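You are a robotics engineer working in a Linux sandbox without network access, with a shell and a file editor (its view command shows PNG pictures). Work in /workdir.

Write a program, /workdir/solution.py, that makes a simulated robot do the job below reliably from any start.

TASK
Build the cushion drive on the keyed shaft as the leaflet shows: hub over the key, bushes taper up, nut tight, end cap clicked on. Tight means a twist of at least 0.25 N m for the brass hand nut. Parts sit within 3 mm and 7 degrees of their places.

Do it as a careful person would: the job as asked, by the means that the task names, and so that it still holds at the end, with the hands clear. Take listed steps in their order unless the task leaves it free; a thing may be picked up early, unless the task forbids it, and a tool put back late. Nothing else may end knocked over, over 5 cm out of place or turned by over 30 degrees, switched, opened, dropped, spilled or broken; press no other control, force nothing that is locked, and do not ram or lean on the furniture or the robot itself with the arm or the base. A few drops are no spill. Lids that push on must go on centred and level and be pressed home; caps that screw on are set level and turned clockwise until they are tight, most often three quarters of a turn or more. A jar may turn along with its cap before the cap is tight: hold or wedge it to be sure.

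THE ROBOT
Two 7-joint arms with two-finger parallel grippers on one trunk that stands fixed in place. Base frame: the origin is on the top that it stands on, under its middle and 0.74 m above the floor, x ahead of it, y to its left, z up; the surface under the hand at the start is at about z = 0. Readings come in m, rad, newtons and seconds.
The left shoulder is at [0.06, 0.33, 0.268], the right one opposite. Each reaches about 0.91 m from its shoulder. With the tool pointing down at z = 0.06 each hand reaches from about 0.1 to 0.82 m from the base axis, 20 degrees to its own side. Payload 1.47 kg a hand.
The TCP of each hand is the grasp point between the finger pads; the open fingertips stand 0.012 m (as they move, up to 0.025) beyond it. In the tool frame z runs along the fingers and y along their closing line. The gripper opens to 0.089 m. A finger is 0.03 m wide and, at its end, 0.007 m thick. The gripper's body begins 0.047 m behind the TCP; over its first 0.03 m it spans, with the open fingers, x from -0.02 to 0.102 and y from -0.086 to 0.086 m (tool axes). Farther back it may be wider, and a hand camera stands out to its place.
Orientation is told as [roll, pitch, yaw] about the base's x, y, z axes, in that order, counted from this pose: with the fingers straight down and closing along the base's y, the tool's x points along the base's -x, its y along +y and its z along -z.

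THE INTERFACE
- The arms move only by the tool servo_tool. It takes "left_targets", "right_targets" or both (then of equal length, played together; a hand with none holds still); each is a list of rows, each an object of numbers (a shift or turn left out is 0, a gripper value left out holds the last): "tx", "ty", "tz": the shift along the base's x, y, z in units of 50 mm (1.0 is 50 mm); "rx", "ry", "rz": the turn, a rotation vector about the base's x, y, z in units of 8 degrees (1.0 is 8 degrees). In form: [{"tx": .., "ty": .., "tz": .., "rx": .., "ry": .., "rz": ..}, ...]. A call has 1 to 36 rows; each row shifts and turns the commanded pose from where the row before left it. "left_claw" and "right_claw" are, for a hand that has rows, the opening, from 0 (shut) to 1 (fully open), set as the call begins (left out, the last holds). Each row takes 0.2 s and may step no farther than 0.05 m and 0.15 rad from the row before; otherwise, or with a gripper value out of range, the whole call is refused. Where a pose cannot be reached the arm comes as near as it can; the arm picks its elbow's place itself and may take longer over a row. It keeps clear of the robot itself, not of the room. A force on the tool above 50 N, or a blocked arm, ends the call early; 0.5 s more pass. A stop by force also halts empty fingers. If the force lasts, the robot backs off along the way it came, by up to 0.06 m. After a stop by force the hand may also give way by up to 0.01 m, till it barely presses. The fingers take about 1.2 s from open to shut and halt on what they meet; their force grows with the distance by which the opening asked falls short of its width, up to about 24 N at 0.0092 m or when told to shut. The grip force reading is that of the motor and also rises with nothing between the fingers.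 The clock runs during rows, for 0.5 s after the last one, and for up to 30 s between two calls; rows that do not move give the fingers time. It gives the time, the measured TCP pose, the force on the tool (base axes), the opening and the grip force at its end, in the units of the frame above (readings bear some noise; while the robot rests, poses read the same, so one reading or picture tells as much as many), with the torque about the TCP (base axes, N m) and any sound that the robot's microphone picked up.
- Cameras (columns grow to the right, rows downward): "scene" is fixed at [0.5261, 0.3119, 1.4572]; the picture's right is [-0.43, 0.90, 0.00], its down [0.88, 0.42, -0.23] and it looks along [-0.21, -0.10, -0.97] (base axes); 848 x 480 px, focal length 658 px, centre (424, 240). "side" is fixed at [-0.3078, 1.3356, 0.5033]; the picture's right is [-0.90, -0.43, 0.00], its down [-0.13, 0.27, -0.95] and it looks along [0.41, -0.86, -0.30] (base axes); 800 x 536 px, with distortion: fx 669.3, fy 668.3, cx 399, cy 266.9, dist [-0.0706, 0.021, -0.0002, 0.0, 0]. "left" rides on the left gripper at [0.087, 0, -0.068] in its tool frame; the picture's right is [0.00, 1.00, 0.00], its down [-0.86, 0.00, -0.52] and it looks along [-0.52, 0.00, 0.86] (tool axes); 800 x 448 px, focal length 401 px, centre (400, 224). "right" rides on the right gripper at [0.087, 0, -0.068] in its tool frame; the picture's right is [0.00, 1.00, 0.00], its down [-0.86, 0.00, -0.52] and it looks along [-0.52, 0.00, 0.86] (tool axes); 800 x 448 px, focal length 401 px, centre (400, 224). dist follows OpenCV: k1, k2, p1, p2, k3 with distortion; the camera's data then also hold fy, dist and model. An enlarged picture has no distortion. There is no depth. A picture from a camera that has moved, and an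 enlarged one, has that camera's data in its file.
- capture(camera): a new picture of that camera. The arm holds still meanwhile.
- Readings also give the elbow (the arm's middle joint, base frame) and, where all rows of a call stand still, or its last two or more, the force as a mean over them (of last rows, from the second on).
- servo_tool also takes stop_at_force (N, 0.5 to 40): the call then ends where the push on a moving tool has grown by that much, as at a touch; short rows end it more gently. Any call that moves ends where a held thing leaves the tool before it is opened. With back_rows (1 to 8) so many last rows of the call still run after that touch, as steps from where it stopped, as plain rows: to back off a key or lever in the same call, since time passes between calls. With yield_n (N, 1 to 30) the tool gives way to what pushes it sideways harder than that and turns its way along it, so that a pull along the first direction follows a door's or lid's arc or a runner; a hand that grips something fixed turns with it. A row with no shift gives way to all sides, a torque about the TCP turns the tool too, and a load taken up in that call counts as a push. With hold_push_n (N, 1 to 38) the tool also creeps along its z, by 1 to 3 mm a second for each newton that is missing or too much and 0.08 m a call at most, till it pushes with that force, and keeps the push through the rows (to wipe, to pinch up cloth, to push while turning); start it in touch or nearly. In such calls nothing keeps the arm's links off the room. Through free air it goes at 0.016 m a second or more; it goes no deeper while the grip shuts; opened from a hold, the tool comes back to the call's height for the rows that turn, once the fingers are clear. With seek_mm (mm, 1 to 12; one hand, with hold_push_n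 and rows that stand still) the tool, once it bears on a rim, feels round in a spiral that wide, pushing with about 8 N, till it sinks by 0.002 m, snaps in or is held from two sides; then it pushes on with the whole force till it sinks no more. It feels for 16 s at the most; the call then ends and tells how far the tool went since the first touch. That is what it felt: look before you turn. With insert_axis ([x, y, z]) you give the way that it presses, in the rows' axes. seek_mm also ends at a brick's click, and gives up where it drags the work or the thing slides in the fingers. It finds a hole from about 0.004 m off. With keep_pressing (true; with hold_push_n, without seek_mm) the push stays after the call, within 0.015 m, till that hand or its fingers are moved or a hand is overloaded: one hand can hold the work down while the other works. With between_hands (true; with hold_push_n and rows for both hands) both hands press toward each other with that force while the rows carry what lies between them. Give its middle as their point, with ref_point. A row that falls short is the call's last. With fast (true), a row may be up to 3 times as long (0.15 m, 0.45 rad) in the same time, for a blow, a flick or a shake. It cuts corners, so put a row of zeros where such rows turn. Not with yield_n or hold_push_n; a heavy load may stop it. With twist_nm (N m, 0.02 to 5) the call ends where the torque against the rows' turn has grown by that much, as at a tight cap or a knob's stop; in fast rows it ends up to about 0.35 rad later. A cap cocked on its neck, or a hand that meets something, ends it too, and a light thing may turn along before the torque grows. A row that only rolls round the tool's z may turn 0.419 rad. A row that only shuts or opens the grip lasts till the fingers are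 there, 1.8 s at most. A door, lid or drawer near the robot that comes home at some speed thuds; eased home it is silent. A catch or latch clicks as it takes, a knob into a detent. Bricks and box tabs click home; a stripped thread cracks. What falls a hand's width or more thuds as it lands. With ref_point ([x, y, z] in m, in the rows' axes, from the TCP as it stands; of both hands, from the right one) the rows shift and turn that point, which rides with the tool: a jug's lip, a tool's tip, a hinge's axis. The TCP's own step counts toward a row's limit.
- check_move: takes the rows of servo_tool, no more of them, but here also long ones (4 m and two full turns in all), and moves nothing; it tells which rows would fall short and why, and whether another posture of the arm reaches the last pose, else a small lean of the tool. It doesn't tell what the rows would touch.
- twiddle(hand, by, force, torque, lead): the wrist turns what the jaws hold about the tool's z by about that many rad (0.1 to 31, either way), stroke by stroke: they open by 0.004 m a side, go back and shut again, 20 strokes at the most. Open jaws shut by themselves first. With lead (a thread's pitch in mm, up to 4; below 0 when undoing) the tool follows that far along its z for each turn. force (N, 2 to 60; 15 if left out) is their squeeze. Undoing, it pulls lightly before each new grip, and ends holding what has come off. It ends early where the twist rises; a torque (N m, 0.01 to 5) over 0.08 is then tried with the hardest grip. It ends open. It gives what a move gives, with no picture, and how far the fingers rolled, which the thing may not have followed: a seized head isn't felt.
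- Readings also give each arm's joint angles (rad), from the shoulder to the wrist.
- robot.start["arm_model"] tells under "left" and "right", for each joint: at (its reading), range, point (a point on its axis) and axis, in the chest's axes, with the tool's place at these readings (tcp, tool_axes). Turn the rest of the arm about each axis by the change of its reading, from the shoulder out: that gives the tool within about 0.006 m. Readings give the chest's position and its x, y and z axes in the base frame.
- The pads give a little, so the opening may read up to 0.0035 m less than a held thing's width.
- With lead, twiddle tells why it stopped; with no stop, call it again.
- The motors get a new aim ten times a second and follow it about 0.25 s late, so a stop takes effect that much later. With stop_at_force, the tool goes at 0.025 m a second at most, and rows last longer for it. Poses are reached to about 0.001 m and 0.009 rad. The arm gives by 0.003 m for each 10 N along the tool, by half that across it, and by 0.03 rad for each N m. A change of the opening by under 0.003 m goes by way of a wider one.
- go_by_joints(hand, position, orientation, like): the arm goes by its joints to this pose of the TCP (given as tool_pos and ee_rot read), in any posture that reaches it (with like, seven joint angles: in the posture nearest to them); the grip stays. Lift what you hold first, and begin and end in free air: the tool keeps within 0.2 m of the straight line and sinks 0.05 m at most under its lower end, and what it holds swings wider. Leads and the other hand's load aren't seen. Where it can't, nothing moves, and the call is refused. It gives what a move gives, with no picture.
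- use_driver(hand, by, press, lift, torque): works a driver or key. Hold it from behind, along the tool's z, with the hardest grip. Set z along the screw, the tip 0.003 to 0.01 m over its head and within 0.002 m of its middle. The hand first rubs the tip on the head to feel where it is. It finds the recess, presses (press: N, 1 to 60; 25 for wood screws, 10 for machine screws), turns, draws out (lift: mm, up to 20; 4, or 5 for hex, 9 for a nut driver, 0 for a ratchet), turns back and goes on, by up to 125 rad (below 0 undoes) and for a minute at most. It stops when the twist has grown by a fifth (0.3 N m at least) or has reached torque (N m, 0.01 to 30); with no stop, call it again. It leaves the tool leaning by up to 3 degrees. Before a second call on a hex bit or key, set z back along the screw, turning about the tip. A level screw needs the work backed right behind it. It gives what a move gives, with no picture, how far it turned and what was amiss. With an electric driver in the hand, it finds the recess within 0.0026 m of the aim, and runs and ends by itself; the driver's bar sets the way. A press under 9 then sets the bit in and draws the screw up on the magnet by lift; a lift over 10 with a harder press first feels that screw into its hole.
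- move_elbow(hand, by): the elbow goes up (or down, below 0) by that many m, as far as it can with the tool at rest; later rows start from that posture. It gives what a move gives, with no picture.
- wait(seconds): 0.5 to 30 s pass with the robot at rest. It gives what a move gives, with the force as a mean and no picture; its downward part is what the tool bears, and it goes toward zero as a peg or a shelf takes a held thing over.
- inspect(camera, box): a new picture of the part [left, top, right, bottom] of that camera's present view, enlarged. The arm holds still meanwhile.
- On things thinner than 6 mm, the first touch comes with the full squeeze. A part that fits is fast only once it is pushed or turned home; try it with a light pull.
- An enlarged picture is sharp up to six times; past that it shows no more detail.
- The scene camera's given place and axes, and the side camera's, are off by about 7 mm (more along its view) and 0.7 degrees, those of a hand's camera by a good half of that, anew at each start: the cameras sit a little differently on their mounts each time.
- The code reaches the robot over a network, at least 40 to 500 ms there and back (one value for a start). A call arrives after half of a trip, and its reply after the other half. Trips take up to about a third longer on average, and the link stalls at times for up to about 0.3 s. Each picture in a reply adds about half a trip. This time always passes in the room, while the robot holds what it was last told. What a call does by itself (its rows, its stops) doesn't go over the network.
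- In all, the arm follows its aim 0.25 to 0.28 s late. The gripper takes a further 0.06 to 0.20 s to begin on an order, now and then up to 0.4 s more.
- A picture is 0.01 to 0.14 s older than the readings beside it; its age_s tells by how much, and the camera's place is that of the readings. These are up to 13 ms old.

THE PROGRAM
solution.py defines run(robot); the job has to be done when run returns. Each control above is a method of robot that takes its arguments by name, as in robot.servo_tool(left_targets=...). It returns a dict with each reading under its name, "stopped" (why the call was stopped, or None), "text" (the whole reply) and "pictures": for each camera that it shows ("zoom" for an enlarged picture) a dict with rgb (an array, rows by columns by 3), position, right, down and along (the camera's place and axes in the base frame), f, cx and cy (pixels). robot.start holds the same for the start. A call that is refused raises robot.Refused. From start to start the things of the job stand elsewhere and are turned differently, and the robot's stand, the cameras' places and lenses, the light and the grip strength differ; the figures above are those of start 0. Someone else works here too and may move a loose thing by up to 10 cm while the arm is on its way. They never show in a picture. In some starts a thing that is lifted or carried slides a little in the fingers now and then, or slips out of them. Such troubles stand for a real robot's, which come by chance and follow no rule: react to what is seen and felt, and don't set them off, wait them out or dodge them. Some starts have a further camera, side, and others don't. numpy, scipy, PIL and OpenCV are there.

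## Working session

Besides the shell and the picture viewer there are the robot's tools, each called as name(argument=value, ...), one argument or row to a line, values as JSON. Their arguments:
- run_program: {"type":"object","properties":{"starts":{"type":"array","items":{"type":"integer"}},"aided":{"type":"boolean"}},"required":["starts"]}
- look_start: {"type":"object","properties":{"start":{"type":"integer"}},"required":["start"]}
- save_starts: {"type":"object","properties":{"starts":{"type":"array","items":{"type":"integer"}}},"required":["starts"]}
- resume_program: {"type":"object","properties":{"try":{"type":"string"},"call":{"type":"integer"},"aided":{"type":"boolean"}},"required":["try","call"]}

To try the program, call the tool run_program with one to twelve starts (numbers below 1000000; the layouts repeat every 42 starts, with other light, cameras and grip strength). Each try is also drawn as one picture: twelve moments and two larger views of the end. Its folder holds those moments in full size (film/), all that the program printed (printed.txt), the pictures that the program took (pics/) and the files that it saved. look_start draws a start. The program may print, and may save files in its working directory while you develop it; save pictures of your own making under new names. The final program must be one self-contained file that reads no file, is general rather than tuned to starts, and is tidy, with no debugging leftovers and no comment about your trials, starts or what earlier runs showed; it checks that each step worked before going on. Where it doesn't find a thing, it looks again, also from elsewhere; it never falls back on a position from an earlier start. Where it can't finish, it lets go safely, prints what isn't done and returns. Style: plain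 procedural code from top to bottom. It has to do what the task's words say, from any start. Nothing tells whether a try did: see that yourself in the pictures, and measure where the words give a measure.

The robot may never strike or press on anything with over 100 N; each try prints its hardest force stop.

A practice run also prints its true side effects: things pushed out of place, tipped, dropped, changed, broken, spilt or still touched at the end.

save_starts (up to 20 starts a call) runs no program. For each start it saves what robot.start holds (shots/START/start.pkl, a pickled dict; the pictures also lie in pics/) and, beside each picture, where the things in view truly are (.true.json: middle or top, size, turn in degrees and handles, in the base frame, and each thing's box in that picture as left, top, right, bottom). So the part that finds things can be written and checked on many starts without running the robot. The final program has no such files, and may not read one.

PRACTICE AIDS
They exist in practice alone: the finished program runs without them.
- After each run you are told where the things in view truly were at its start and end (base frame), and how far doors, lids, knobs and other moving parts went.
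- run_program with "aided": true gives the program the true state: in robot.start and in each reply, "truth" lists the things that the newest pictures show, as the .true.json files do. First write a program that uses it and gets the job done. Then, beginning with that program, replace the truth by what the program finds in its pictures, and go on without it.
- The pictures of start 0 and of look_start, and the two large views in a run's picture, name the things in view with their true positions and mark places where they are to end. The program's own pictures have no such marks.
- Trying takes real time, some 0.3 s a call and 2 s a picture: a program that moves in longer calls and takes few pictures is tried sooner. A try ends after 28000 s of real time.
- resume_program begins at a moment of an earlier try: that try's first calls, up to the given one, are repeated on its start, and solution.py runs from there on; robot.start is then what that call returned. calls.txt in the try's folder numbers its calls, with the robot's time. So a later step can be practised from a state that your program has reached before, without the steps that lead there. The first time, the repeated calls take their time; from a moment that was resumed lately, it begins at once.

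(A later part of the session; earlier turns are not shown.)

```bash
cd /workdir/dev; cat src/10_shapes.py src/20_vision.py
```

```text
"""Build the cushion drive: hub, pins, bushes, sleeve, pulley, washer, spacer, nut and cap."""
import re

import cv2
import numpy as np
from scipy import ndimage
from scipy.optimize import least_squares
from scipy.spatial.transform import Rotation

MM = 0.001
UP = np.array([0.0, 0.0, 1.0])

# ---------------------------------------------------------------- shapes

# Outlines of the turned parts: (radius, height) in mm, up the outside and down the bore.
OUTLINE = {
    "shaft": [(0, 16), (20, 16), (20, 26.3), (10, 26.3), (10, 95), (8.5, 96.5), (4.6, 96.5), (4.6, 125.5),
              (3.9, 126), (3.9, 128.4), (0, 128.4)],
    "hub": [(10.3, 0), (52.8, 0), (52.8, 7.8), (17, 8), (17, 45.9), (16.4, 46.5), (11.3, 46.5), (10.3, 45.4)],
    "pin": [(0, 0), (3.7, 0), (4.9, 1.2), (4.9, 7.4), (9, 7.4), (9, 11.2), (6, 11.4), (6, 34.3), (4.8, 35.5),
            (0, 35.5)],
    "bush": [(6.3, 0.3), (11, 0.3), (11, 17), (9, 21), (6.8, 21), (6.3, 20.5)],
    "sleeve": [(17.3, 0.3), (26, 0.3), (26, 4), (21, 4), (21, 37.2), (20.4, 37.8), (18.2, 37.8), (17.3, 37)],
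    "pulley": [(21.3, 0), (64.6, 0), (65.6, 1.2), (65.6, 3.5), (58.5, 9.7), (65.6, 16), (65.6, 18), (26.9, 18),
               (26.9, 32), (26, 33), (21.3, 32.8)],
    "washer": [(10.3, 0), (26, 0), (26, 7.4), (25.4, 8), (11.3, 8), (10.3, 7)],
    "spacer": [(10.3, 0), (14.6, 0), (15.9, 1.4), (15.9, 16.5), (15.4, 17), (11.2, 17), (10.3, 16)],
    "nut": [(5.3, 0), (12, 0), (12, 6), (19.5, 6), (19.5, 18), (6.1, 18), (5.3, 17.2)],
    "cap": [(5.5, 0), (9.5, 0), (9.5, 13.5), (5.6, 16.7), (0, 16.7), (0, 12), (5.5, 12)],
    "stand": [(0, 0), (64, 0), (64, 12), (47, 14), (47, 140), (58, 160), (58, 320), (0, 320)],
    "post": [(0, 0), (50, 0), (50, 45), (40, 45), (40, 95), (0, 95)],
    "pole": [(0, 0), (18, 0), (18, 500), (0, 500)],
}
HEIGHT = {kind: max(z for _, z in line) * MM for kind, line in OUTLINE.items()}
RADIUS = {kind: max(r for r, _ in line) * MM for kind, line in OUTLINE.items()}
# The six holes of hub and pulley: radius, chamfer and height of their face, in mm.
HOLES = {"hub": (5.2, 0.6, 8), "pulley": (11.7, 0.1, 18)}
HOLE_CIRCLE = 0.042
HOLE_ANGLES = np.radians(np.arange(30, 360, 60))
# Fixtures are boxes (low corner, high corner) in their own frames.
BOXES = {
    "shaft": np.array([[-65, -75, 0], [65, 75, 16]]) * MM,
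    "rack": np.array([[-18, -148.5, 0], [18, 148.5, 14.5]]) * MM,
    "leaflet": np.array([[0, -210, 5], [150, 210, 302]]) * MM,
    "stand": np.array([[-100, -35, 0], [0, 35, 55]]) * MM,
    "post": np.array([[-135, -32, 82], [64, 32, 112]]) * MM,
}
SCREWS = np.array([[x, y, 17] for x in (-53, 53) for y in (-63, 63)]) * MM
CELL, RIM = 0.25, 60
# The gripper's palm, body, control box, camera, camera stalk and wrist, in the tool frame.
BODY = np.array([[[-20, -48, -77], [20, 48, -47]], [[-36, -50, -170], [36, 50, -77]],
                 [[-58, -20, -116], [-30, 20, -80]], [[74, -14, -96], [108, 14, -60]],
                 [[36, -8, -125], [80, 8, -88]], [[-48, -48, -300], [48, 48, -170]]]) * MM


def unit(vector):
    return vector / (np.linalg.norm(vector, axis=-1, keepdims=True) + 1e-12)


def turn(vector):
    return Rotation.from_rotvec(vector).as_matrix()


def turn_between(first, second):
    return Rotation.from_matrix(second @ np.swapaxes(first, -1, -2)).as_rotvec()


def wrap(angle, period=2 * np.pi):
    return (angle + period / 2) % period - period / 2


def level(angle):
    return np.stack([np.cos(angle), np.sin(angle), 0 * np.asarray(angle)], -1)


def heading(vector):
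    return np.arctan2(vector[..., 1], vector[..., 0])


def make_thing(kind, place, axes=np.eye(3)):
    """A thing's frame lies in the middle of its foot, with z along its axis."""
    return {"kind": kind, "p": np.array(place, float), "R": axes}


def middle(thing):
    return thing["p"] + thing["R"][:, 2] * HEIGHT[thing["kind"]] / 2


def tilt_of(thing):
    return np.arccos(np.clip(thing["R"][2, 2], -1, 1))


def corners(low, high):
    return np.stack(np.meshgrid(*np.column_stack([low, high])), -1).reshape(-1, 3)


def distance_table(kind):
    """Signed distance to a part's outline over (height, radius)."""
    line = np.array(OUTLINE[kind], float)
    line[line[:, 0] == 0, 0] = -2
    size = ((line.max(0) + [RIM, 2 * RIM]) / CELL).astype(int)
    solid = np.zeros(size[::-1], np.uint8)
    cv2.fillPoly(solid, [np.round((line + [0, RIM]) / CELL).astype(np.int32)], 1)
    return (ndimage.distance_transform_edt(1 - solid) - ndimage.distance_transform_edt(solid) + solid) * CELL * MM


DISTANCE = {kind: distance_table(kind) for kind in OUTLINE}


def box_distance(points, low, high):
    out = np.maximum(low - points, points - high)
    return np.linalg.norm(np.maximum(out, 0), axis=-1) + np.minimum(out.max(-1), 0)


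def distance_to(thing, points):
    """Signed distance from points to a thing."""
    kind = thing["kind"]
    local = (points - thing["p"]) @ thing["R"]
    if kind not in OUTLINE:
        return box_distance(local, *BOXES[kind])
    table = DISTANCE[kind]
    radius = np.hypot(local[..., 0], local[..., 1])
    row = np.clip((local[..., 2] / MM + RIM) / CELL + 0.5, 0, table.shape[0] - 1).astype(int)
    column = np.minimum(radius / MM / CELL + 0.5, table.shape[1] - 1).astype(int)
    distance = table[row, column]
    if kind in HOLES:
        angle = wrap(heading(local) - HOLE_ANGLES[0], np.pi / 3)
        off = np.hypot(radius * np.cos(angle) - HOLE_CIRCLE, radius * np.sin(angle))
        distance = np.maximum(distance, (HOLES[kind][0] + HOLES[kind][1] / 2) * MM - off)
    if kind in BOXES:
        distance = np.minimum(distance, box_distance(local, *BOXES[kind]))
    return distance


def ring(radius, height, centre=(0, 0, 0)):
    """Points and tangents of a level circle, sizes in mm."""
    angle = np.linspace(0, 2 * np.pi, int(np.clip(radius * 4, 20, 72)), endpoint=False)
    return np.hstack([(level(angle) * radius + UP * height) * MM + centre, level(angle + np.pi / 2)])


def stroke(start, end, count):
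    """Points and tangents of a straight edge."""
    start, end = np.array(start, float), np.array(end, float)
    points = start + (np.arange(count)[:, None] + 0.5) / count * (end - start)
    return np.hstack([points, np.tile(unit(end - start), (count, 1))])


def frame_edges(ends, count):
    return [stroke(ends[i - 1], ends[i], count) for i in range(len(ends))]


def fixed_edges(kind):
    """The creases of a thing, as points and tangents in its own frame."""
    edges = [ring(r, z) for r, z in OUTLINE.get(kind, []) if r > 0]
    if kind in HOLES:
        radius, chamfer, face = HOLES[kind]
        for centre in level(HOLE_ANGLES) * HOLE_CIRCLE:
            edges += [ring(radius + chamfer, face, centre), ring(radius, face - chamfer, centre)]
    if kind in BOXES:
        (x0, y0, z0), (x1, y1, z1) = BOXES[kind]
        if kind == "leaflet":
            edges += frame_edges([(x0, y0, z0), (x0, y1, z0), (x0, y1, z1), (x0, y0, z1)], 60)
        else:
            edges += frame_edges([(x0, y0, z1), (x1, y0, z1), (x1, y1, z1), (x0, y1, z1)], 30)
    if kind == "shaft":
        edges += [ring(r, 0, screw) for screw in SCREWS for r in (2.3, 4.3)]
    return np.vstack(edges)


EDGES = {kind: fixed_edges(kind) for kind in {**OUTLINE, **BOXES}}


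def outline_edges(thing, eye):
    """Creases and silhouette lines of a thing as seen from a point, in the base frame."""
    seen_from = (eye - thing["p"]) @ thing["R"]
    away, bearing = np.hypot(*seen_from[:2]), heading(seen_from)
    edges = [EDGES[thing["kind"]]]
    line = np.array(OUTLINE.get(thing["kind"], [(0, 0)])) * MM
    for (r0, z0), (r1, z1) in zip(line[:-1], line[1:]):
        if z1 - z0 > 3 * MM:
            cosine = (r0 + (r1 - r0) / (z1 - z0) * (seen_from[2] - z0)) / (away + 1e-9)
            if abs(cosine) < 0.9:
                for side in level(bearing + np.array([-1, 1]) * np.arccos(cosine)):
                    count = int(min((z1 - z0) / (1.2 * MM), 24))
                    edges.append(stroke(side * r0 + UP * z0, side * r1 + UP * z1, count))
    edges = np.vstack(edges)
    return edges[:, :3] @ thing["R"].T + thing["p"], edges[:, 3:] @ thing["R"].T


def tip_reach(width):
    """How far the fingertips stand beyond the TCP at this opening."""
    return -0.030 + np.sqrt(0.055 ** 2 - (width / 2 - 0.009) ** 2)


def finger_boxes(width):
    """Pads, finger backs and links as boxes in the tool frame."""
    half, tip = width / 2, tip_reach(width)
    boxes = np.array([[[-0.015, half, tip - 0.045], [0.015, half + 0.007, tip]],
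                      [[-0.012, half + 0.005, tip - 0.06], [0.012, half + 0.014, tip - 0.012]],
                      [[-0.015, half + 0.004, tip - 0.075], [0.015, half + 0.024, tip - 0.042]],
                      [[-0.008, half + 0.01, tip - 0.095], [0.008, half / 1.25 + 0.051, tip - 0.06]]])
    return np.vstack([boxes, np.sort(boxes * [1, -1, 1], axis=1)])


# ---------------------------------------------------------------- seeing

# What is known so far: newest readings, commanded poses, camera mounts, things on the bench.
STATE = {"mount": {"left": np.zeros(6), "right": np.zeros(6)}}
RAY_STEPS = np.r_[0.7, 1.4, 2.2, 3.2, 4.5, np.arange(6, 30, 2), np.arange(30, 150, 4)] * MM


def make_view(picture, hand, tool, width):
    """A picture with its camera, the tool's pose and the colour gradients."""
    lab = cv2.cvtColor(picture["rgb"].astype(np.float32) / 255, cv2.COLOR_RGB2Lab)
    lab = cv2.GaussianBlur(lab, (0, 0), 0.6) * np.float32([1, 1.6, 1.6])
    gx, gy = cv2.Scharr(lab, -1, 1, 0, scale=1 / 32), cv2.Scharr(lab, -1, 0, 1, scale=1 / 32)
    axes = Rotation.from_matrix(np.column_stack([picture[key] for key in ("right", "down", "along")]))
    return {"rgb": picture["rgb"], "hand": hand, "tool": tool, "width": width, "f": picture["f"],
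            "centre": np.array([picture["cx"], picture["cy"]]) - 0.5,
            "given": (np.array(picture["position"]), axes.as_matrix()),
            "tensor": np.dstack([(gx * gx).sum(2), (gx * gy).sum(2), (gy * gy).sum(2)])}


def camera_of(view, mount=None):
    """The camera's true place and axes: as given, put right by the measured mount."""
    mount = STATE["mount"][view["hand"]] if mount is None else mount
    eye, axes = view["given"]
    return eye + axes @ mount[:3], axes @ turn(mount[3:])


def project(view, points, mount=None):
    eye, axes = camera_of(view, mount)
    local = (points - eye) @ axes
    return local[..., :2] / np.maximum(local[..., 2:], 1e-3) * view["f"] + view["centre"]


def in_picture(view, pixels, border=3):
    return np.all((pixels > border) & (pixels < np.array(view["rgb"].shape[1::-1]) - 1 - border), axis=-1)


def sample(image, pixels):
    """The image at pixels of any shape."""
    flat = pixels.reshape(-1, 2).astype(np.float32)
    padded = np.vstack([flat, np.zeros((-len(flat) % 1024, 2), np.float32)]).reshape(-1, 1024, 2)
    values = cv2.remap(image, padded, None, cv2.INTER_LINEAR)
    return values.reshape(-1, *image.shape[2:])[:len(flat)].reshape(*pixels.shape[:-1], *image.shape[2:])


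def behind_fingers(view, points):
    place, axes = view["tool"]
    eye = (camera_of(view)[0] - place) @ axes
    rays = ((points - place) @ axes - eye)[..., None, None, :] + 1e-9
    cuts = (finger_boxes(view["width"] + MM) - eye) / rays
    enter, leave = cuts.min(-2).max(-1), cuts.max(-2).min(-1)
    return np.any((enter < leave) & (enter < 1) & (leave > 0), axis=-1)


def visible(view, points, blockers):
    """Which points the camera sees past the fingers and these things."""
    seen = in_picture(view, project(view, points)) & ~behind_fingers(view, points)
    rays = points[:, None] + unit(camera_of(view)[0] - points)[:, None] * RAY_STEPS[:, None]
    for thing in blockers:
        seen[seen] = distance_to(thing, rays[seen]).min(1) > -0.2 * MM
    return seen


def visible_edges(view, thing, blockers=()):
    """Points of a thing's visible edges, their pixels and their normals in the picture."""
    points, tangents = outline_edges(thing, camera_of(view)[0])
    seen = visible(view, points, [thing, *blockers])
    points, pixels = points[seen], project(view, points[seen])
    along = unit(project(view, points + tangents[seen] * 1e-4) - pixels)
    return points, pixels, along[:, ::-1] * [1, -1]


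def edge_strength(view, pixels, normals):
    """From 0 to 1: how clearly the picture shows an edge with this normal."""
    xx, xy, yy = np.moveaxis(sample(view["tensor"], pixels), -1, 0)
    nx, ny = normals[..., 0], normals[..., 1]
    across = np.maximum(nx * nx * xx + 2 * nx * ny * xy + ny * ny * yy, 0)
    strength = np.maximum(np.sqrt(across) - np.sqrt(np.maximum(xx + yy - across, 0)), 0)
    return strength / (strength + 4)


def match(views, thing, blockers=()):
    """The mean strength of a thing's edges in each view; nan where too little of it is seen."""
    scores = []
    for view in views:
        _, pixels, normals = visible_edges(view, thing, blockers)
        scores.append(edge_strength(view, pixels, normals).mean() if len(pixels) >= 25 else np.nan)
    return np.array(scores)


def sweep(views, thing, shifts, blockers=()):
    """The thing moved by that one of the shifts which lays its edges best on the pictures."""
    total = np.zeros(len(shifts))
    for view in views:
        points, pixels, normals = visible_edges(view, thing, blockers)
        if len(points) >= 25:
            few = slice(None, None, 1 + len(points) // 160)
            total += edge_strength(view, project(view, points[few] + shifts[:, None]), normals[few]).mean(1)
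    return {**thing, "p": thing["p"] + shifts[total.argmax()]}


def grid(reach, step, axes=np.eye(3)[:2]):
    """Shifts over a square or cube along the given axes, the smallest first."""
    ticks = np.arange(-round(reach / step), round(reach / step) + 1) * step
    shifts = np.stack(np.meshgrid(*[ticks] * len(axes)), -1).reshape(-1, len(axes)) @ np.array(axes)
    return shifts[np.argsort(np.linalg.norm(shifts, axis=1), kind="stable")]


def refine(views, thing, play, blockers=(), axes=np.eye(3), widths=(2.5, 1.5, 1.0, 1.0)):
    """Fit a thing's pose to the nearest edges. play: how far it may shift and turn along the axes."""
    offsets = np.arange(-6, 6.01, 0.25)
    play, moved = np.maximum(play, 1e-6), np.zeros(6)
    pivot = middle(thing) if thing["kind"] in OUTLINE else thing["p"]
    for width in widths:
        slopes, errors, weights = [], [], []
        for view in views:
            points, pixels, normals = visible_edges(view, thing, blockers)
            if len(points) < 10:
                continue
            profile = edge_strength(view, pixels[:, None] + offsets[:, None] * normals[:, None], normals[:, None])
            smooth = ndimage.gaussian_filter1d(profile, 2, axis=1, mode="nearest")
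            peaks = (smooth > np.roll(smooth, 1, 1)) & (smooth >= np.roll(smooth, -1, 1)) & (abs(offsets) < 6)
            worth = peaks * profile ** 2 * np.exp(-0.5 * (offsets / width) ** 2)
            motions = [np.tile(a, (len(points), 1)) for a in axes.T] + [np.cross(a, points - pivot) for a in axes.T]
            slopes.append(np.stack([((project(view, points + m * 1e-5) - pixels) * normals).sum(1) / 1e-5
                                    for m in motions], 1))
            errors.append(offsets[worth.argmax(1)])
            weights.append(worth.max(1))
        if not slopes:
            break
        slopes, errors, weights = np.vstack(slopes), np.hstack(errors), np.hstack(weights)
        step = np.zeros(6)
        for _ in range(3):
            weighted = slopes.T * weights / (1 + ((errors - slopes @ step) / (0.7 * width)) ** 2)
            step = np.linalg.solve(weighted @ slopes + np.diag(play ** -2.0), weighted @ errors - moved / play ** 2)
        moved += step
        rotation, shift = turn(axes @ step[3:]), axes @ step[:3]
        thing = {**thing, "p": pivot + shift + rotation @ (thing["p"] - pivot), "R": rotation @ thing["R"]}
        pivot = pivot + shift
    return thing
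```

```bash
cd /workdir/dev; cat src/30_find.py src/60_job.py
```

```text
# ---------------------------------------------------------------- finding

SHOULDER = {"left": np.array([0.06, 0.33, 0.0]), "right": np.array([0.06, -0.33, 0.0])}
MAP_CORNER, MAP_CELL, MAP_SIZE = np.array([-0.2, -0.8]), 0.002, (500, 850)
COLOUR = {"hub": "grey", "pin": "grey", "washer": "grey", "bush": "red", "sleeve": "bronze", "pulley": "blue",
          "spacer": "black", "nut": "yellow", "cap": "yellow"}
ON_BENCH = np.array([0.003, 0.003, 0, 0, 0, 0.1])
FREE = np.array([0.003, 0.003, 0.003, 0.1, 0.1, 0.1])


def ramp(value, start, end):
    return np.clip((value - start) / (end - start), 0, 1).astype(np.float32)


def colours(view):
    """Maps from 0 to 1 of each colour, judged against the bench top's own."""
    if "colours" not in view:
        log = np.log(cv2.GaussianBlur(view["rgb"], (0, 0), 0.6).astype(np.float32) + 6)
        tone = np.dstack([log[..., 0] - log[..., 1], log[..., 2] - log[..., 1], log.mean(2)])
        few = tone[::4, ::4].reshape(-1, 3)
        bench = np.all((few > [0.1, -0.55, 3.9]) & (few < [0.5, -0.12, 5.5]), axis=1)
        red, blue, light = np.moveaxis(tone - (np.median(few[bench], 0) if bench.any() else [0.22, -0.29, 4.7]), 2, 0)
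        cool = (blue - red) / 0.5
        view["colours"] = {
            "bench": ramp(np.hypot(red, blue), 0.22, 0.12) * ramp(light, -1.0, -0.6),
            "grey": ramp(cool, 0.2, 0.5) * ramp(cool, 1.6, 1.3) * ramp(light, -1.0, -0.6) * ramp(blue, 0, 0.1),
            "slate": ramp(cool, 1.2, 1.5) * ramp(cool, 3.2, 2.8) * ramp(light, -1.4, -1.0),
            "blue": ramp(cool, 2.4, 3.0),
            "red": ramp(red, 0.25, 0.5) * ramp(blue + red / 2, -0.1, 0.1),
            "bronze": ramp(blue, -0.1, -0.3) * ramp(red, 0.0, 0.12),
            "yellow": ramp(blue + red, -0.2, -0.35) * ramp(red, 0.2, 0.08),
            "black": ramp(light, -0.55, -0.9) * ramp(abs(red), 0.45, 0.3) * ramp(cool, 1.7, 1.4)}
    return view["colours"]


def open_pixels(view, things):
    """1 where the picture shows neither the fingers nor one of these things."""
    place, axes = view["tool"]
    hulls = [corners(low - 2 * MM, high + 2 * MM) @ axes.T + place for low, high in finger_boxes(view["width"])]
    for thing in things:
        kind = thing["kind"]
        rings = [ring(r + 1, z)[::2, :3] for r, z in OUTLINE.get(kind, [])]
        pieces = [np.vstack(pair) for pair in zip(rings, rings[1:])]
        if kind in BOXES and kind != "shaft":
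            pieces.append(corners(BOXES[kind][0] - 1.5 * MM, BOXES[kind][1] + 1.5 * MM))
        hulls += [piece @ thing["R"].T + thing["p"] for piece in pieces]
    mask = np.ones(view["rgb"].shape[:2], np.uint8)
    eye, lens = camera_of(view)
    for hull in hulls:
        ahead = hull[(hull - eye) @ lens[:, 2] > 0.01]
        if len(ahead) > 2:
            cv2.fillConvexPoly(mask, cv2.convexHull(project(view, ahead).astype(np.int32)), 0)
    return mask


def colour_map(views, masks, colour, height):
    """How much of a colour the views agree on over the bench, on a level at this height."""
    total, count = np.zeros(MAP_SIZE, np.float32), np.full(MAP_SIZE, 0.05, np.float32)
    for view, mask in zip(views, masks):
        eye, axes = camera_of(view)
        lens = np.array([[view["f"], 0, view["centre"][0]], [0, view["f"], view["centre"][1]], [0, 0, 1]])
        warp = lens @ axes.T @ np.column_stack([[0, MAP_CELL, 0], [MAP_CELL, 0, 0], np.r_[MAP_CORNER, height] - eye])
        rows, columns = np.indices(MAP_SIZE, np.float32, sparse=True)
        depth = np.float32(warp[2, 0]) * columns + np.float32(warp[2, 1]) * rows + np.float32(warp[2, 2])
        near = (depth > 0.05) * np.minimum(0.3 / np.maximum(depth, 0.05), 1) ** 2
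        for target, image in ((total, colours(view)[colour] * mask), (count, mask.astype(np.float32))):
            target += near * cv2.warpPerspective(image, warp, MAP_SIZE[::-1],
                                                 flags=cv2.INTER_LINEAR | cv2.WARP_INVERSE_MAP)
    return total / count


def best_spots(level_map, inside, outside, count, least):
    """The places where the map is set inside one shape and clear in another: (score, place)."""
    kernel = inside / inside.sum() - outside / outside.sum()
    score = cv2.filter2D(level_map, -1, kernel.astype(np.float32))
    rows, columns = np.nonzero((score == ndimage.maximum_filter(score, 11)) & (score > least))
    spots = [(score[r, c], np.r_[MAP_CORNER + MAP_CELL * np.array([r, c]), 0]) for r, c in zip(rows, columns)]
    return sorted(spots, key=lambda spot: -spot[0])[:count]


def kernel_points(reach):
    ticks = np.arange(-round(reach / MAP_CELL), round(reach / MAP_CELL) + 1) * MAP_CELL
    return np.stack(np.meshgrid(ticks, ticks, [0], indexing="ij"), -1)[:, :, 0]


def views_of(views, point, count=4):
    """The nearest views that show a point."""
    showing = [view for view in views if in_picture(view, project(view, point), 12)
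               and not behind_fingers(view, point)]
    return sorted(showing, key=lambda view: np.linalg.norm(camera_of(view)[0] - point) / view["f"])[:count]


def find_fixture(views, kind, yaws, lean=0.0):
    """Find the shaft's plate, the rack or the leaflet by its footprint, then by its edges."""
    low, high = BOXES[kind]
    if kind == "leaflet":
        high = high * [0.4, 1, 0]
    masks = [open_pixels(view, []) for view in views]
    level_map = colour_map(views, masks, "slate" if kind == "shaft" else "grey", high[2])
    spots = []
    for yaw in yaws:
        local = kernel_points(np.hypot(*high[:2]) + 0.02) @ turn(UP * yaw)
        distance = box_distance(local, low - UP, high + UP)
        border = (distance > 0.004) & (distance < 0.018) & ((local[..., 0] < high[0]) | (kind != "leaflet"))
        spots += [(score, place, yaw) for score, place in best_spots(level_map, distance < 0, border, 30, 0.3)]
    found = []
    for score, place, yaw in sorted(spots, key=lambda spot: -spot[0]):
        if len(found) < 4 and all(np.linalg.norm(place - thing["p"]) > 0.04 for thing in found):
            thing = make_thing(kind, place, turn(UP * yaw) @ turn([0, lean, 0]))
            for shifts in (grid(0.012, 0.0015), grid(0.07, 0.001, thing["R"].T[1:2])) * 2:
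                thing = sweep(views, thing, shifts)
            thing = refine(views, thing, np.array([0.005, 0.005, 0, 0, 0, 0.05]), widths=(5, 4, 3, 2, 1.5))
            found.append({**thing, "merit": score * np.nansum(match(views, thing))})
    return max(found, key=lambda thing: thing["merit"], default=None)


def measure_mount(hand, views, shaft):
    """Measure how a hand's camera sits on its mount from the plate's screws; gives the shaft's pose too."""
    sightings = []
    for view in views:
        seen = refine([view], sweep([view], shaft, grid(0.012, 0.0007)), FREE, widths=(4, 3, 2, 1.5, 1))
        for number, screw in enumerate(SCREWS @ seen["R"].T + seen["p"]):
            if visible(view, ring(5, 0.5, screw)[:, :3], [seen]).all():
                shifts = grid(0.0012, 0.0001)
                inner, outer = (sample(view["rgb"][..., 1].astype(np.float32),
                                       project(view, ring(radius, 0, screw)[:, :3] + shifts[:, None])).mean(1)
                                for radius in (1.75, 3.25))
                if (outer - inner).max() > 15:
                    sightings.append((view, number, project(view, screw + shifts[(outer - inner).argmax()])))

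    def placed(x):
        return make_thing("shaft", shaft["p"] + [x[6], x[7], 0], turn(UP * x[8]) @ shaft["R"])

    def errors(x):
        screws = SCREWS @ placed(x)["R"].T + placed(x)["p"]
        return np.hstack([project(view, screws[number], x[:6]) - pixel for view, number, pixel in sightings]
                         + [x[:3] / 0.02, x[3:6] / 0.04])

    if len(sightings) < 9:
        return None
    fit = least_squares(errors, np.r_[STATE["mount"][hand], 0, 0, 0], loss="cauchy", f_scale=0.5, x_scale=0.001)
    if np.median(abs(fit.fun)) > 0.5:
        return None
    STATE["mount"][hand] = fit.x[:6]
    return placed(fit.x)


def darkness(views, thing, points):
    """How dark points given in a thing's frame look, as a mean over those in sight; points are (set, n, 3)."""
    total, count = np.zeros(len(points)), np.full(len(points), 1e-6)
    points = points @ thing["R"].T + thing["p"]
    for view in views:
        seen = visible(view, points.reshape(-1, 3), [thing]).reshape(points.shape[:2])
        light = np.log(sample(view["rgb"], project(view, points)).mean(-1) + 20)
        if seen.any():
            total += ((np.median(light[seen]) - light) * seen).sum(1)
            count += seen.sum(1)
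    return total / count


def face_the_key(views, thing):
    """Turn the frame of the shaft or the hub so that x points to its key or keyway."""
    if thing["kind"] == "shaft":
        angles = np.radians(np.arange(0, 360, 90))
        patch = np.array([(13, y, z) for y in (-1, 0, 1) for z in (35, 45, 55, 62)] + [(11.7, 0, 66)])
    else:
        angles = np.radians(np.arange(0, 360, 60))
        patch = np.array([(x, y, 46.6) for x in (12, 12.6, 13.2) for y in (-2, -1, 0, 1, 2)])
    points = np.array([patch * MM @ turn(UP * angle).T for angle in angles])
    return {**thing, "R": thing["R"] @ turn(UP * angles[darkness(views, thing, points).argmax()])}


def merit(views, thing, blockers=()):
    """From 0 to 1: how well the pictures bear a part out, by its edges and by its colour."""
    line = np.array(OUTLINE[thing["kind"]], float)
    skin = np.vstack([ring(*spot)[::2, :3] for spot in (line[:-1] + line[1:]) / 2]) @ thing["R"].T + thing["p"]
    scores = []
    for view, edges in zip(views, match(views, thing, blockers)):
        seen = visible(view, skin, [thing, *blockers])
        if seen.any() and edges > 0:
            tint = sample(colours(view)[COLOUR[thing["kind"]]], project(view, skin[seen])).mean()
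            scores.append(edges * min(tint / 0.35, 1))
    return np.mean(sorted(scores)[len(scores) // 3:]) if scores else 0.0


def resting(kind, spot, tilt, yaw, floor=0.0):
    """A part that rests with its middle over a spot, its axis tilted toward a heading."""
    axes = turn(UP * yaw) @ turn([0, tilt, 0])
    line = np.array(OUTLINE[kind]) * MM
    lowest = (line[:, 1] * np.cos(tilt) - line[:, 0] * np.sin(tilt)).min() if tilt else 0.0
    foot = np.asarray(spot) - axes[:, 2] * HEIGHT[kind] / 2
    return make_thing(kind, [foot[0], foot[1], floor - lowest], axes)


def things_near(things, point, reach=0.12):
    return [thing for thing in things if thing["kind"] in BOXES or np.linalg.norm(middle(thing) - point) < reach]


def floor_at(spot, things):
    """The height of what a part over this spot rests on."""
    return max([BOXES[thing["kind"]][1, 2] for thing in things if thing["kind"] in ("shaft", "rack")
                and distance_to(thing, spot * [1, 1, 0] + UP * 0.005) < 0], default=0.0)


def polish(views, pose, play, blockers):
    pose = refine(views, pose, play, blockers)
    return {**pose, "merit": merit(views, pose, blockers)}


def fit_standing(views, kind, spot, things):
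    """The best pose of a part that stands near a spot, either way up."""
    blockers, floor = things_near(things, spot), floor_at(spot, things)
    poses = [resting(kind, spot, 0, 0, floor)]
    if kind not in ("washer", "spacer"):
        poses.append(resting(kind, spot, np.pi, 0, floor))
    if floor and kind == "pin":
        poses.append(resting(kind, spot, 0, 0, floor - 0.0074))
    fits = []
    for pose in poses:
        pose = sweep(views, pose, grid(0.007, 0.001), blockers)
        if kind in HOLES:
            turned = [{**pose, "R": turn(UP * yaw) @ pose["R"]} for yaw in np.radians(np.arange(0, 60, 4))]
            pose = max(turned, key=lambda each: np.nansum(match(views[:2], each)))
        fits.append(polish(views, pose, ON_BENCH, blockers))
    return max(fits, key=lambda pose: pose["merit"] + 0.03 * pose["R"][2, 2])


def fit_fallen(views, kind, spot, things):
    """The best pose of a part that lies or leans near a spot."""
    blockers = things_near(things, spot)
    fits = []
    for tilt in np.radians([97, 55, 125] if kind == "pin" else [90, 45]):
        lying = abs(np.cos(tilt)) < 0.2
        if lying or (len(views) > 1 and min(distance_to(thing, spot + UP * 0.005) for thing in blockers) < 0.015):
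            poses = [sweep(views, resting(kind, spot, tilt, yaw, lying * floor_at(spot, things)), grid(0.009, 0.0015))
                     for yaw in np.radians(np.arange(0, 360, 15))]
            for pose in sorted(poses, key=lambda pose: -np.nansum(match(views, pose)))[:3]:
                if not lying:
                    pose = sweep(views, pose, grid(0.005, 0.00125, np.eye(3)), blockers)
                    pose = refine(views, pose, FREE * 2, blockers, widths=(4, 3, 2))
                fits.append(polish(views, pose, ON_BENCH if lying else FREE, blockers))
    return max(fits, key=lambda pose: pose["merit"])


def likely_spots(views, kind, things):
    """Spots on the bench that have a part's colour and size, the likeliest first."""
    radius, height = RADIUS[kind], HEIGHT[kind]
    masks = [open_pixels(view, things) for view in views]
    bench = cv2.blur(colour_map(views, masks, "bench", 0) + colour_map(views, masks, "slate", 0.016),
                     (int(radius / MM) + 31,) * 2)
    away = np.linalg.norm(kernel_points(radius + 0.022), axis=-1)
    searches = [(0.008 if kind == "hub" else min(height / 2, radius), radius, max(radius, height / 2) + 0.007)]
    if kind == "pin":
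        searches += [(height / 2, 0.007, 0.022), (height, 0.006, 0.013)]
    spots = [spot for level_height, inside, outside in searches
             for spot in best_spots(colour_map(views, masks, COLOUR[kind], level_height) * (bench > 0.25),
                                    away < inside, abs(away - outside) < 0.003, 40, 0.12)]
    spots = [spot for _, spot in sorted(spots, key=lambda spot: -spot[0])]
    for rack in [thing for thing in things if thing["kind"] == "rack" and kind == "pin"]:
        for along in np.arange(-0.12, 0.13, 0.04):
            spot = rack["p"] + rack["R"][:, 1] * along
            pin = sweep(views_of(views, spot), make_thing(kind, spot + UP * 0.0074),
                        np.arange(-0.02, 0.02, 0.001)[:, None] * rack["R"][:, 1], [rack])
            if merit(views_of(views, spot), pin, [rack]) > 0.35:
                spots.insert(0, pin["p"] * [1, 1, 0])
    return [spot for spot in spots if views_of(views, spot)
            and min(np.linalg.norm(spot - foot) for foot in SHOULDER.values()) < 0.69]


def find_parts(views, kind, count, things, decoys=()):
    """Up to count parts of a kind, the most certain first, apart from the things already known."""
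    spots, found = likely_spots(views, kind, things), []
    for fit, tries in ((fit_standing, 3 * count + 4), (fit_fallen, count + 5)):
        tried = list(decoys)
        for spot in spots:
            sure = [part for part in found if part["merit"] > 0.5]
            if len(sure) >= count or len(tried) >= tries + len(decoys):
                break
            if (all(np.linalg.norm((spot - other)[:2]) > 0.008 for other in tried)
                    and all(np.linalg.norm((middle(part) - spot)[:2]) > RADIUS[kind] + 0.008 for part in sure)):
                tried.append(spot)
                found.append(fit(views_of(views, spot), kind, spot, things))
    parts = []
    for part in sorted(found, key=lambda part: -part["merit"]):
        inside = np.array([0.4, 0.6, 0.8])[:, None] * HEIGHT[kind] * part["R"][:, 2] + part["p"]
        if part["merit"] > 0.2 and all(distance_to(thing, inside).min() > 0.003 for thing in things + parts):
            parts.append(part)
    return parts[:count]


# ---------------------------------------------------------------- surveying

COUNT = {"pulley": 1, "hub": 1, "washer": 1, "sleeve": 1, "cap": 1, "nut": 1, "spacer": 1, "bush": 6, "pin": 6}
# Camera places for seeing the whole bench: bearing from the shoulder, distance, height and pitch.
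SURVEY = [(100, 0.40, 0.38, -10), (55, 0.50, 0.40, -20), (30, 0.38, 0.37, 0), (20, 0.52, 0.42, -25),
          (-20, 0.52, 0.42, -25), (-50, 0.40, 0.38, -10), (-85, 0.34, 0.38, 0)]


def known(kind, seated=None):
    return [thing for thing in STATE["things"]
            if thing["kind"] == kind and seated in (None, thing.get("seated", False))]


def all_but(part):
    return [thing for thing in STATE["things"] if thing is not part]


def survey(hand):
    """Pictures of an arm's half of the bench."""
    views = []
    for bearing, distance, height, pitch in SURVEY:
        bearing = OUTWARD[hand] * np.radians(bearing)
        axes = tool_axes(bearing, np.radians(pitch))
        if travel(hand, (SHOULDER[hand] + level(bearing) * distance + UP * height - axes @ CAMERA, axes)):
            views.append(look(hand))
    return views


def look_at(hand, point, stations):
    """Pictures of a point from stations: side counted from the arm's bearing, pitch and distance."""
    views = []
    for side, pitch, distance in stations:
        axes = tool_axes(heading(point - SHOULDER[hand]) + np.radians(side), np.radians(pitch))
        if travel(hand, (point - axes @ (CAMERA + distance * unit(np.array([-0.37, 0, 0.93]))), axes)):
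            views.append(look(hand))
    return views


def study_bench():
    """Find the fixtures, measure both cameras' mounts on the plate, then find the parts."""
    views = survey("right") + survey("left")
    shaft = find_fixture(views, "shaft", np.radians(np.arange(-90, 90, 6)))
    if shaft is None:
        raise RuntimeError("the shaft was not found")
    others = [find_fixture(views, "rack", np.radians(np.arange(-90, 90, 3))),
              find_fixture(views, "leaflet", np.radians(np.arange(-30, 30, 3)), np.radians(30))]
    others = [thing for thing in others if thing]
    STATE["things"] += [shaft, *others]
    measured = []
    for hand in SHOULDER:
        views += look_at(hand, shaft["p"] + UP * 0.017, [(-100, 0, 0.28), (0, -20, 0.29), (100, 0, 0.28)])
        measured.append(measure_mount(hand, views_of([v for v in views if v["hand"] == hand], shaft["p"], 12), shaft))
    if None in measured:
        raise RuntimeError("the cameras could not be measured on the plate")
    shaft.update(measured[0], p=(measured[0]["p"] + measured[1]["p"]) / 2)
    shaft.update(face_the_key(views_of(views, shaft["p"], 6), shaft))
    for thing in others:
        thing.update(refine(views, thing, ON_BENCH, widths=(4, 3, 2, 1.5)))
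    for kind, count in COUNT.items():
        STATE["things"] += find_parts(views, kind, count, STATE["things"])
    for hub in known("hub"):
        hub.update(face_the_key(views_of(views, hub["p"]), hub))


def find_again(kind, near):
    """Look for a missing part: round the place where it was last, then over the whole bench."""
    hand, views, parts = nearer_hand(near), [], []
    for side in (None, hand, OTHER[hand]):
        views += survey(side) if side else look_at(hand, near * [1, 1, 0], [(70, 0, 0.31), (0, -10, 0.34), (-70, 0, 0.31)])
        if views:
            parts = find_parts(views, kind, COUNT[kind] - len(known(kind)), STATE["things"], STATE["decoys"])
        if parts and parts[0]["merit"] > 0.36:
            break
    STATE["things"] += [face_the_key(views_of(views, part["p"]), part) if kind == "hub" else part for part in parts[:1]]


def forget(part):
    """A part is no longer where it was."""
    STATE["things"], STATE["last seen"] = all_but(part), part["p"]
```

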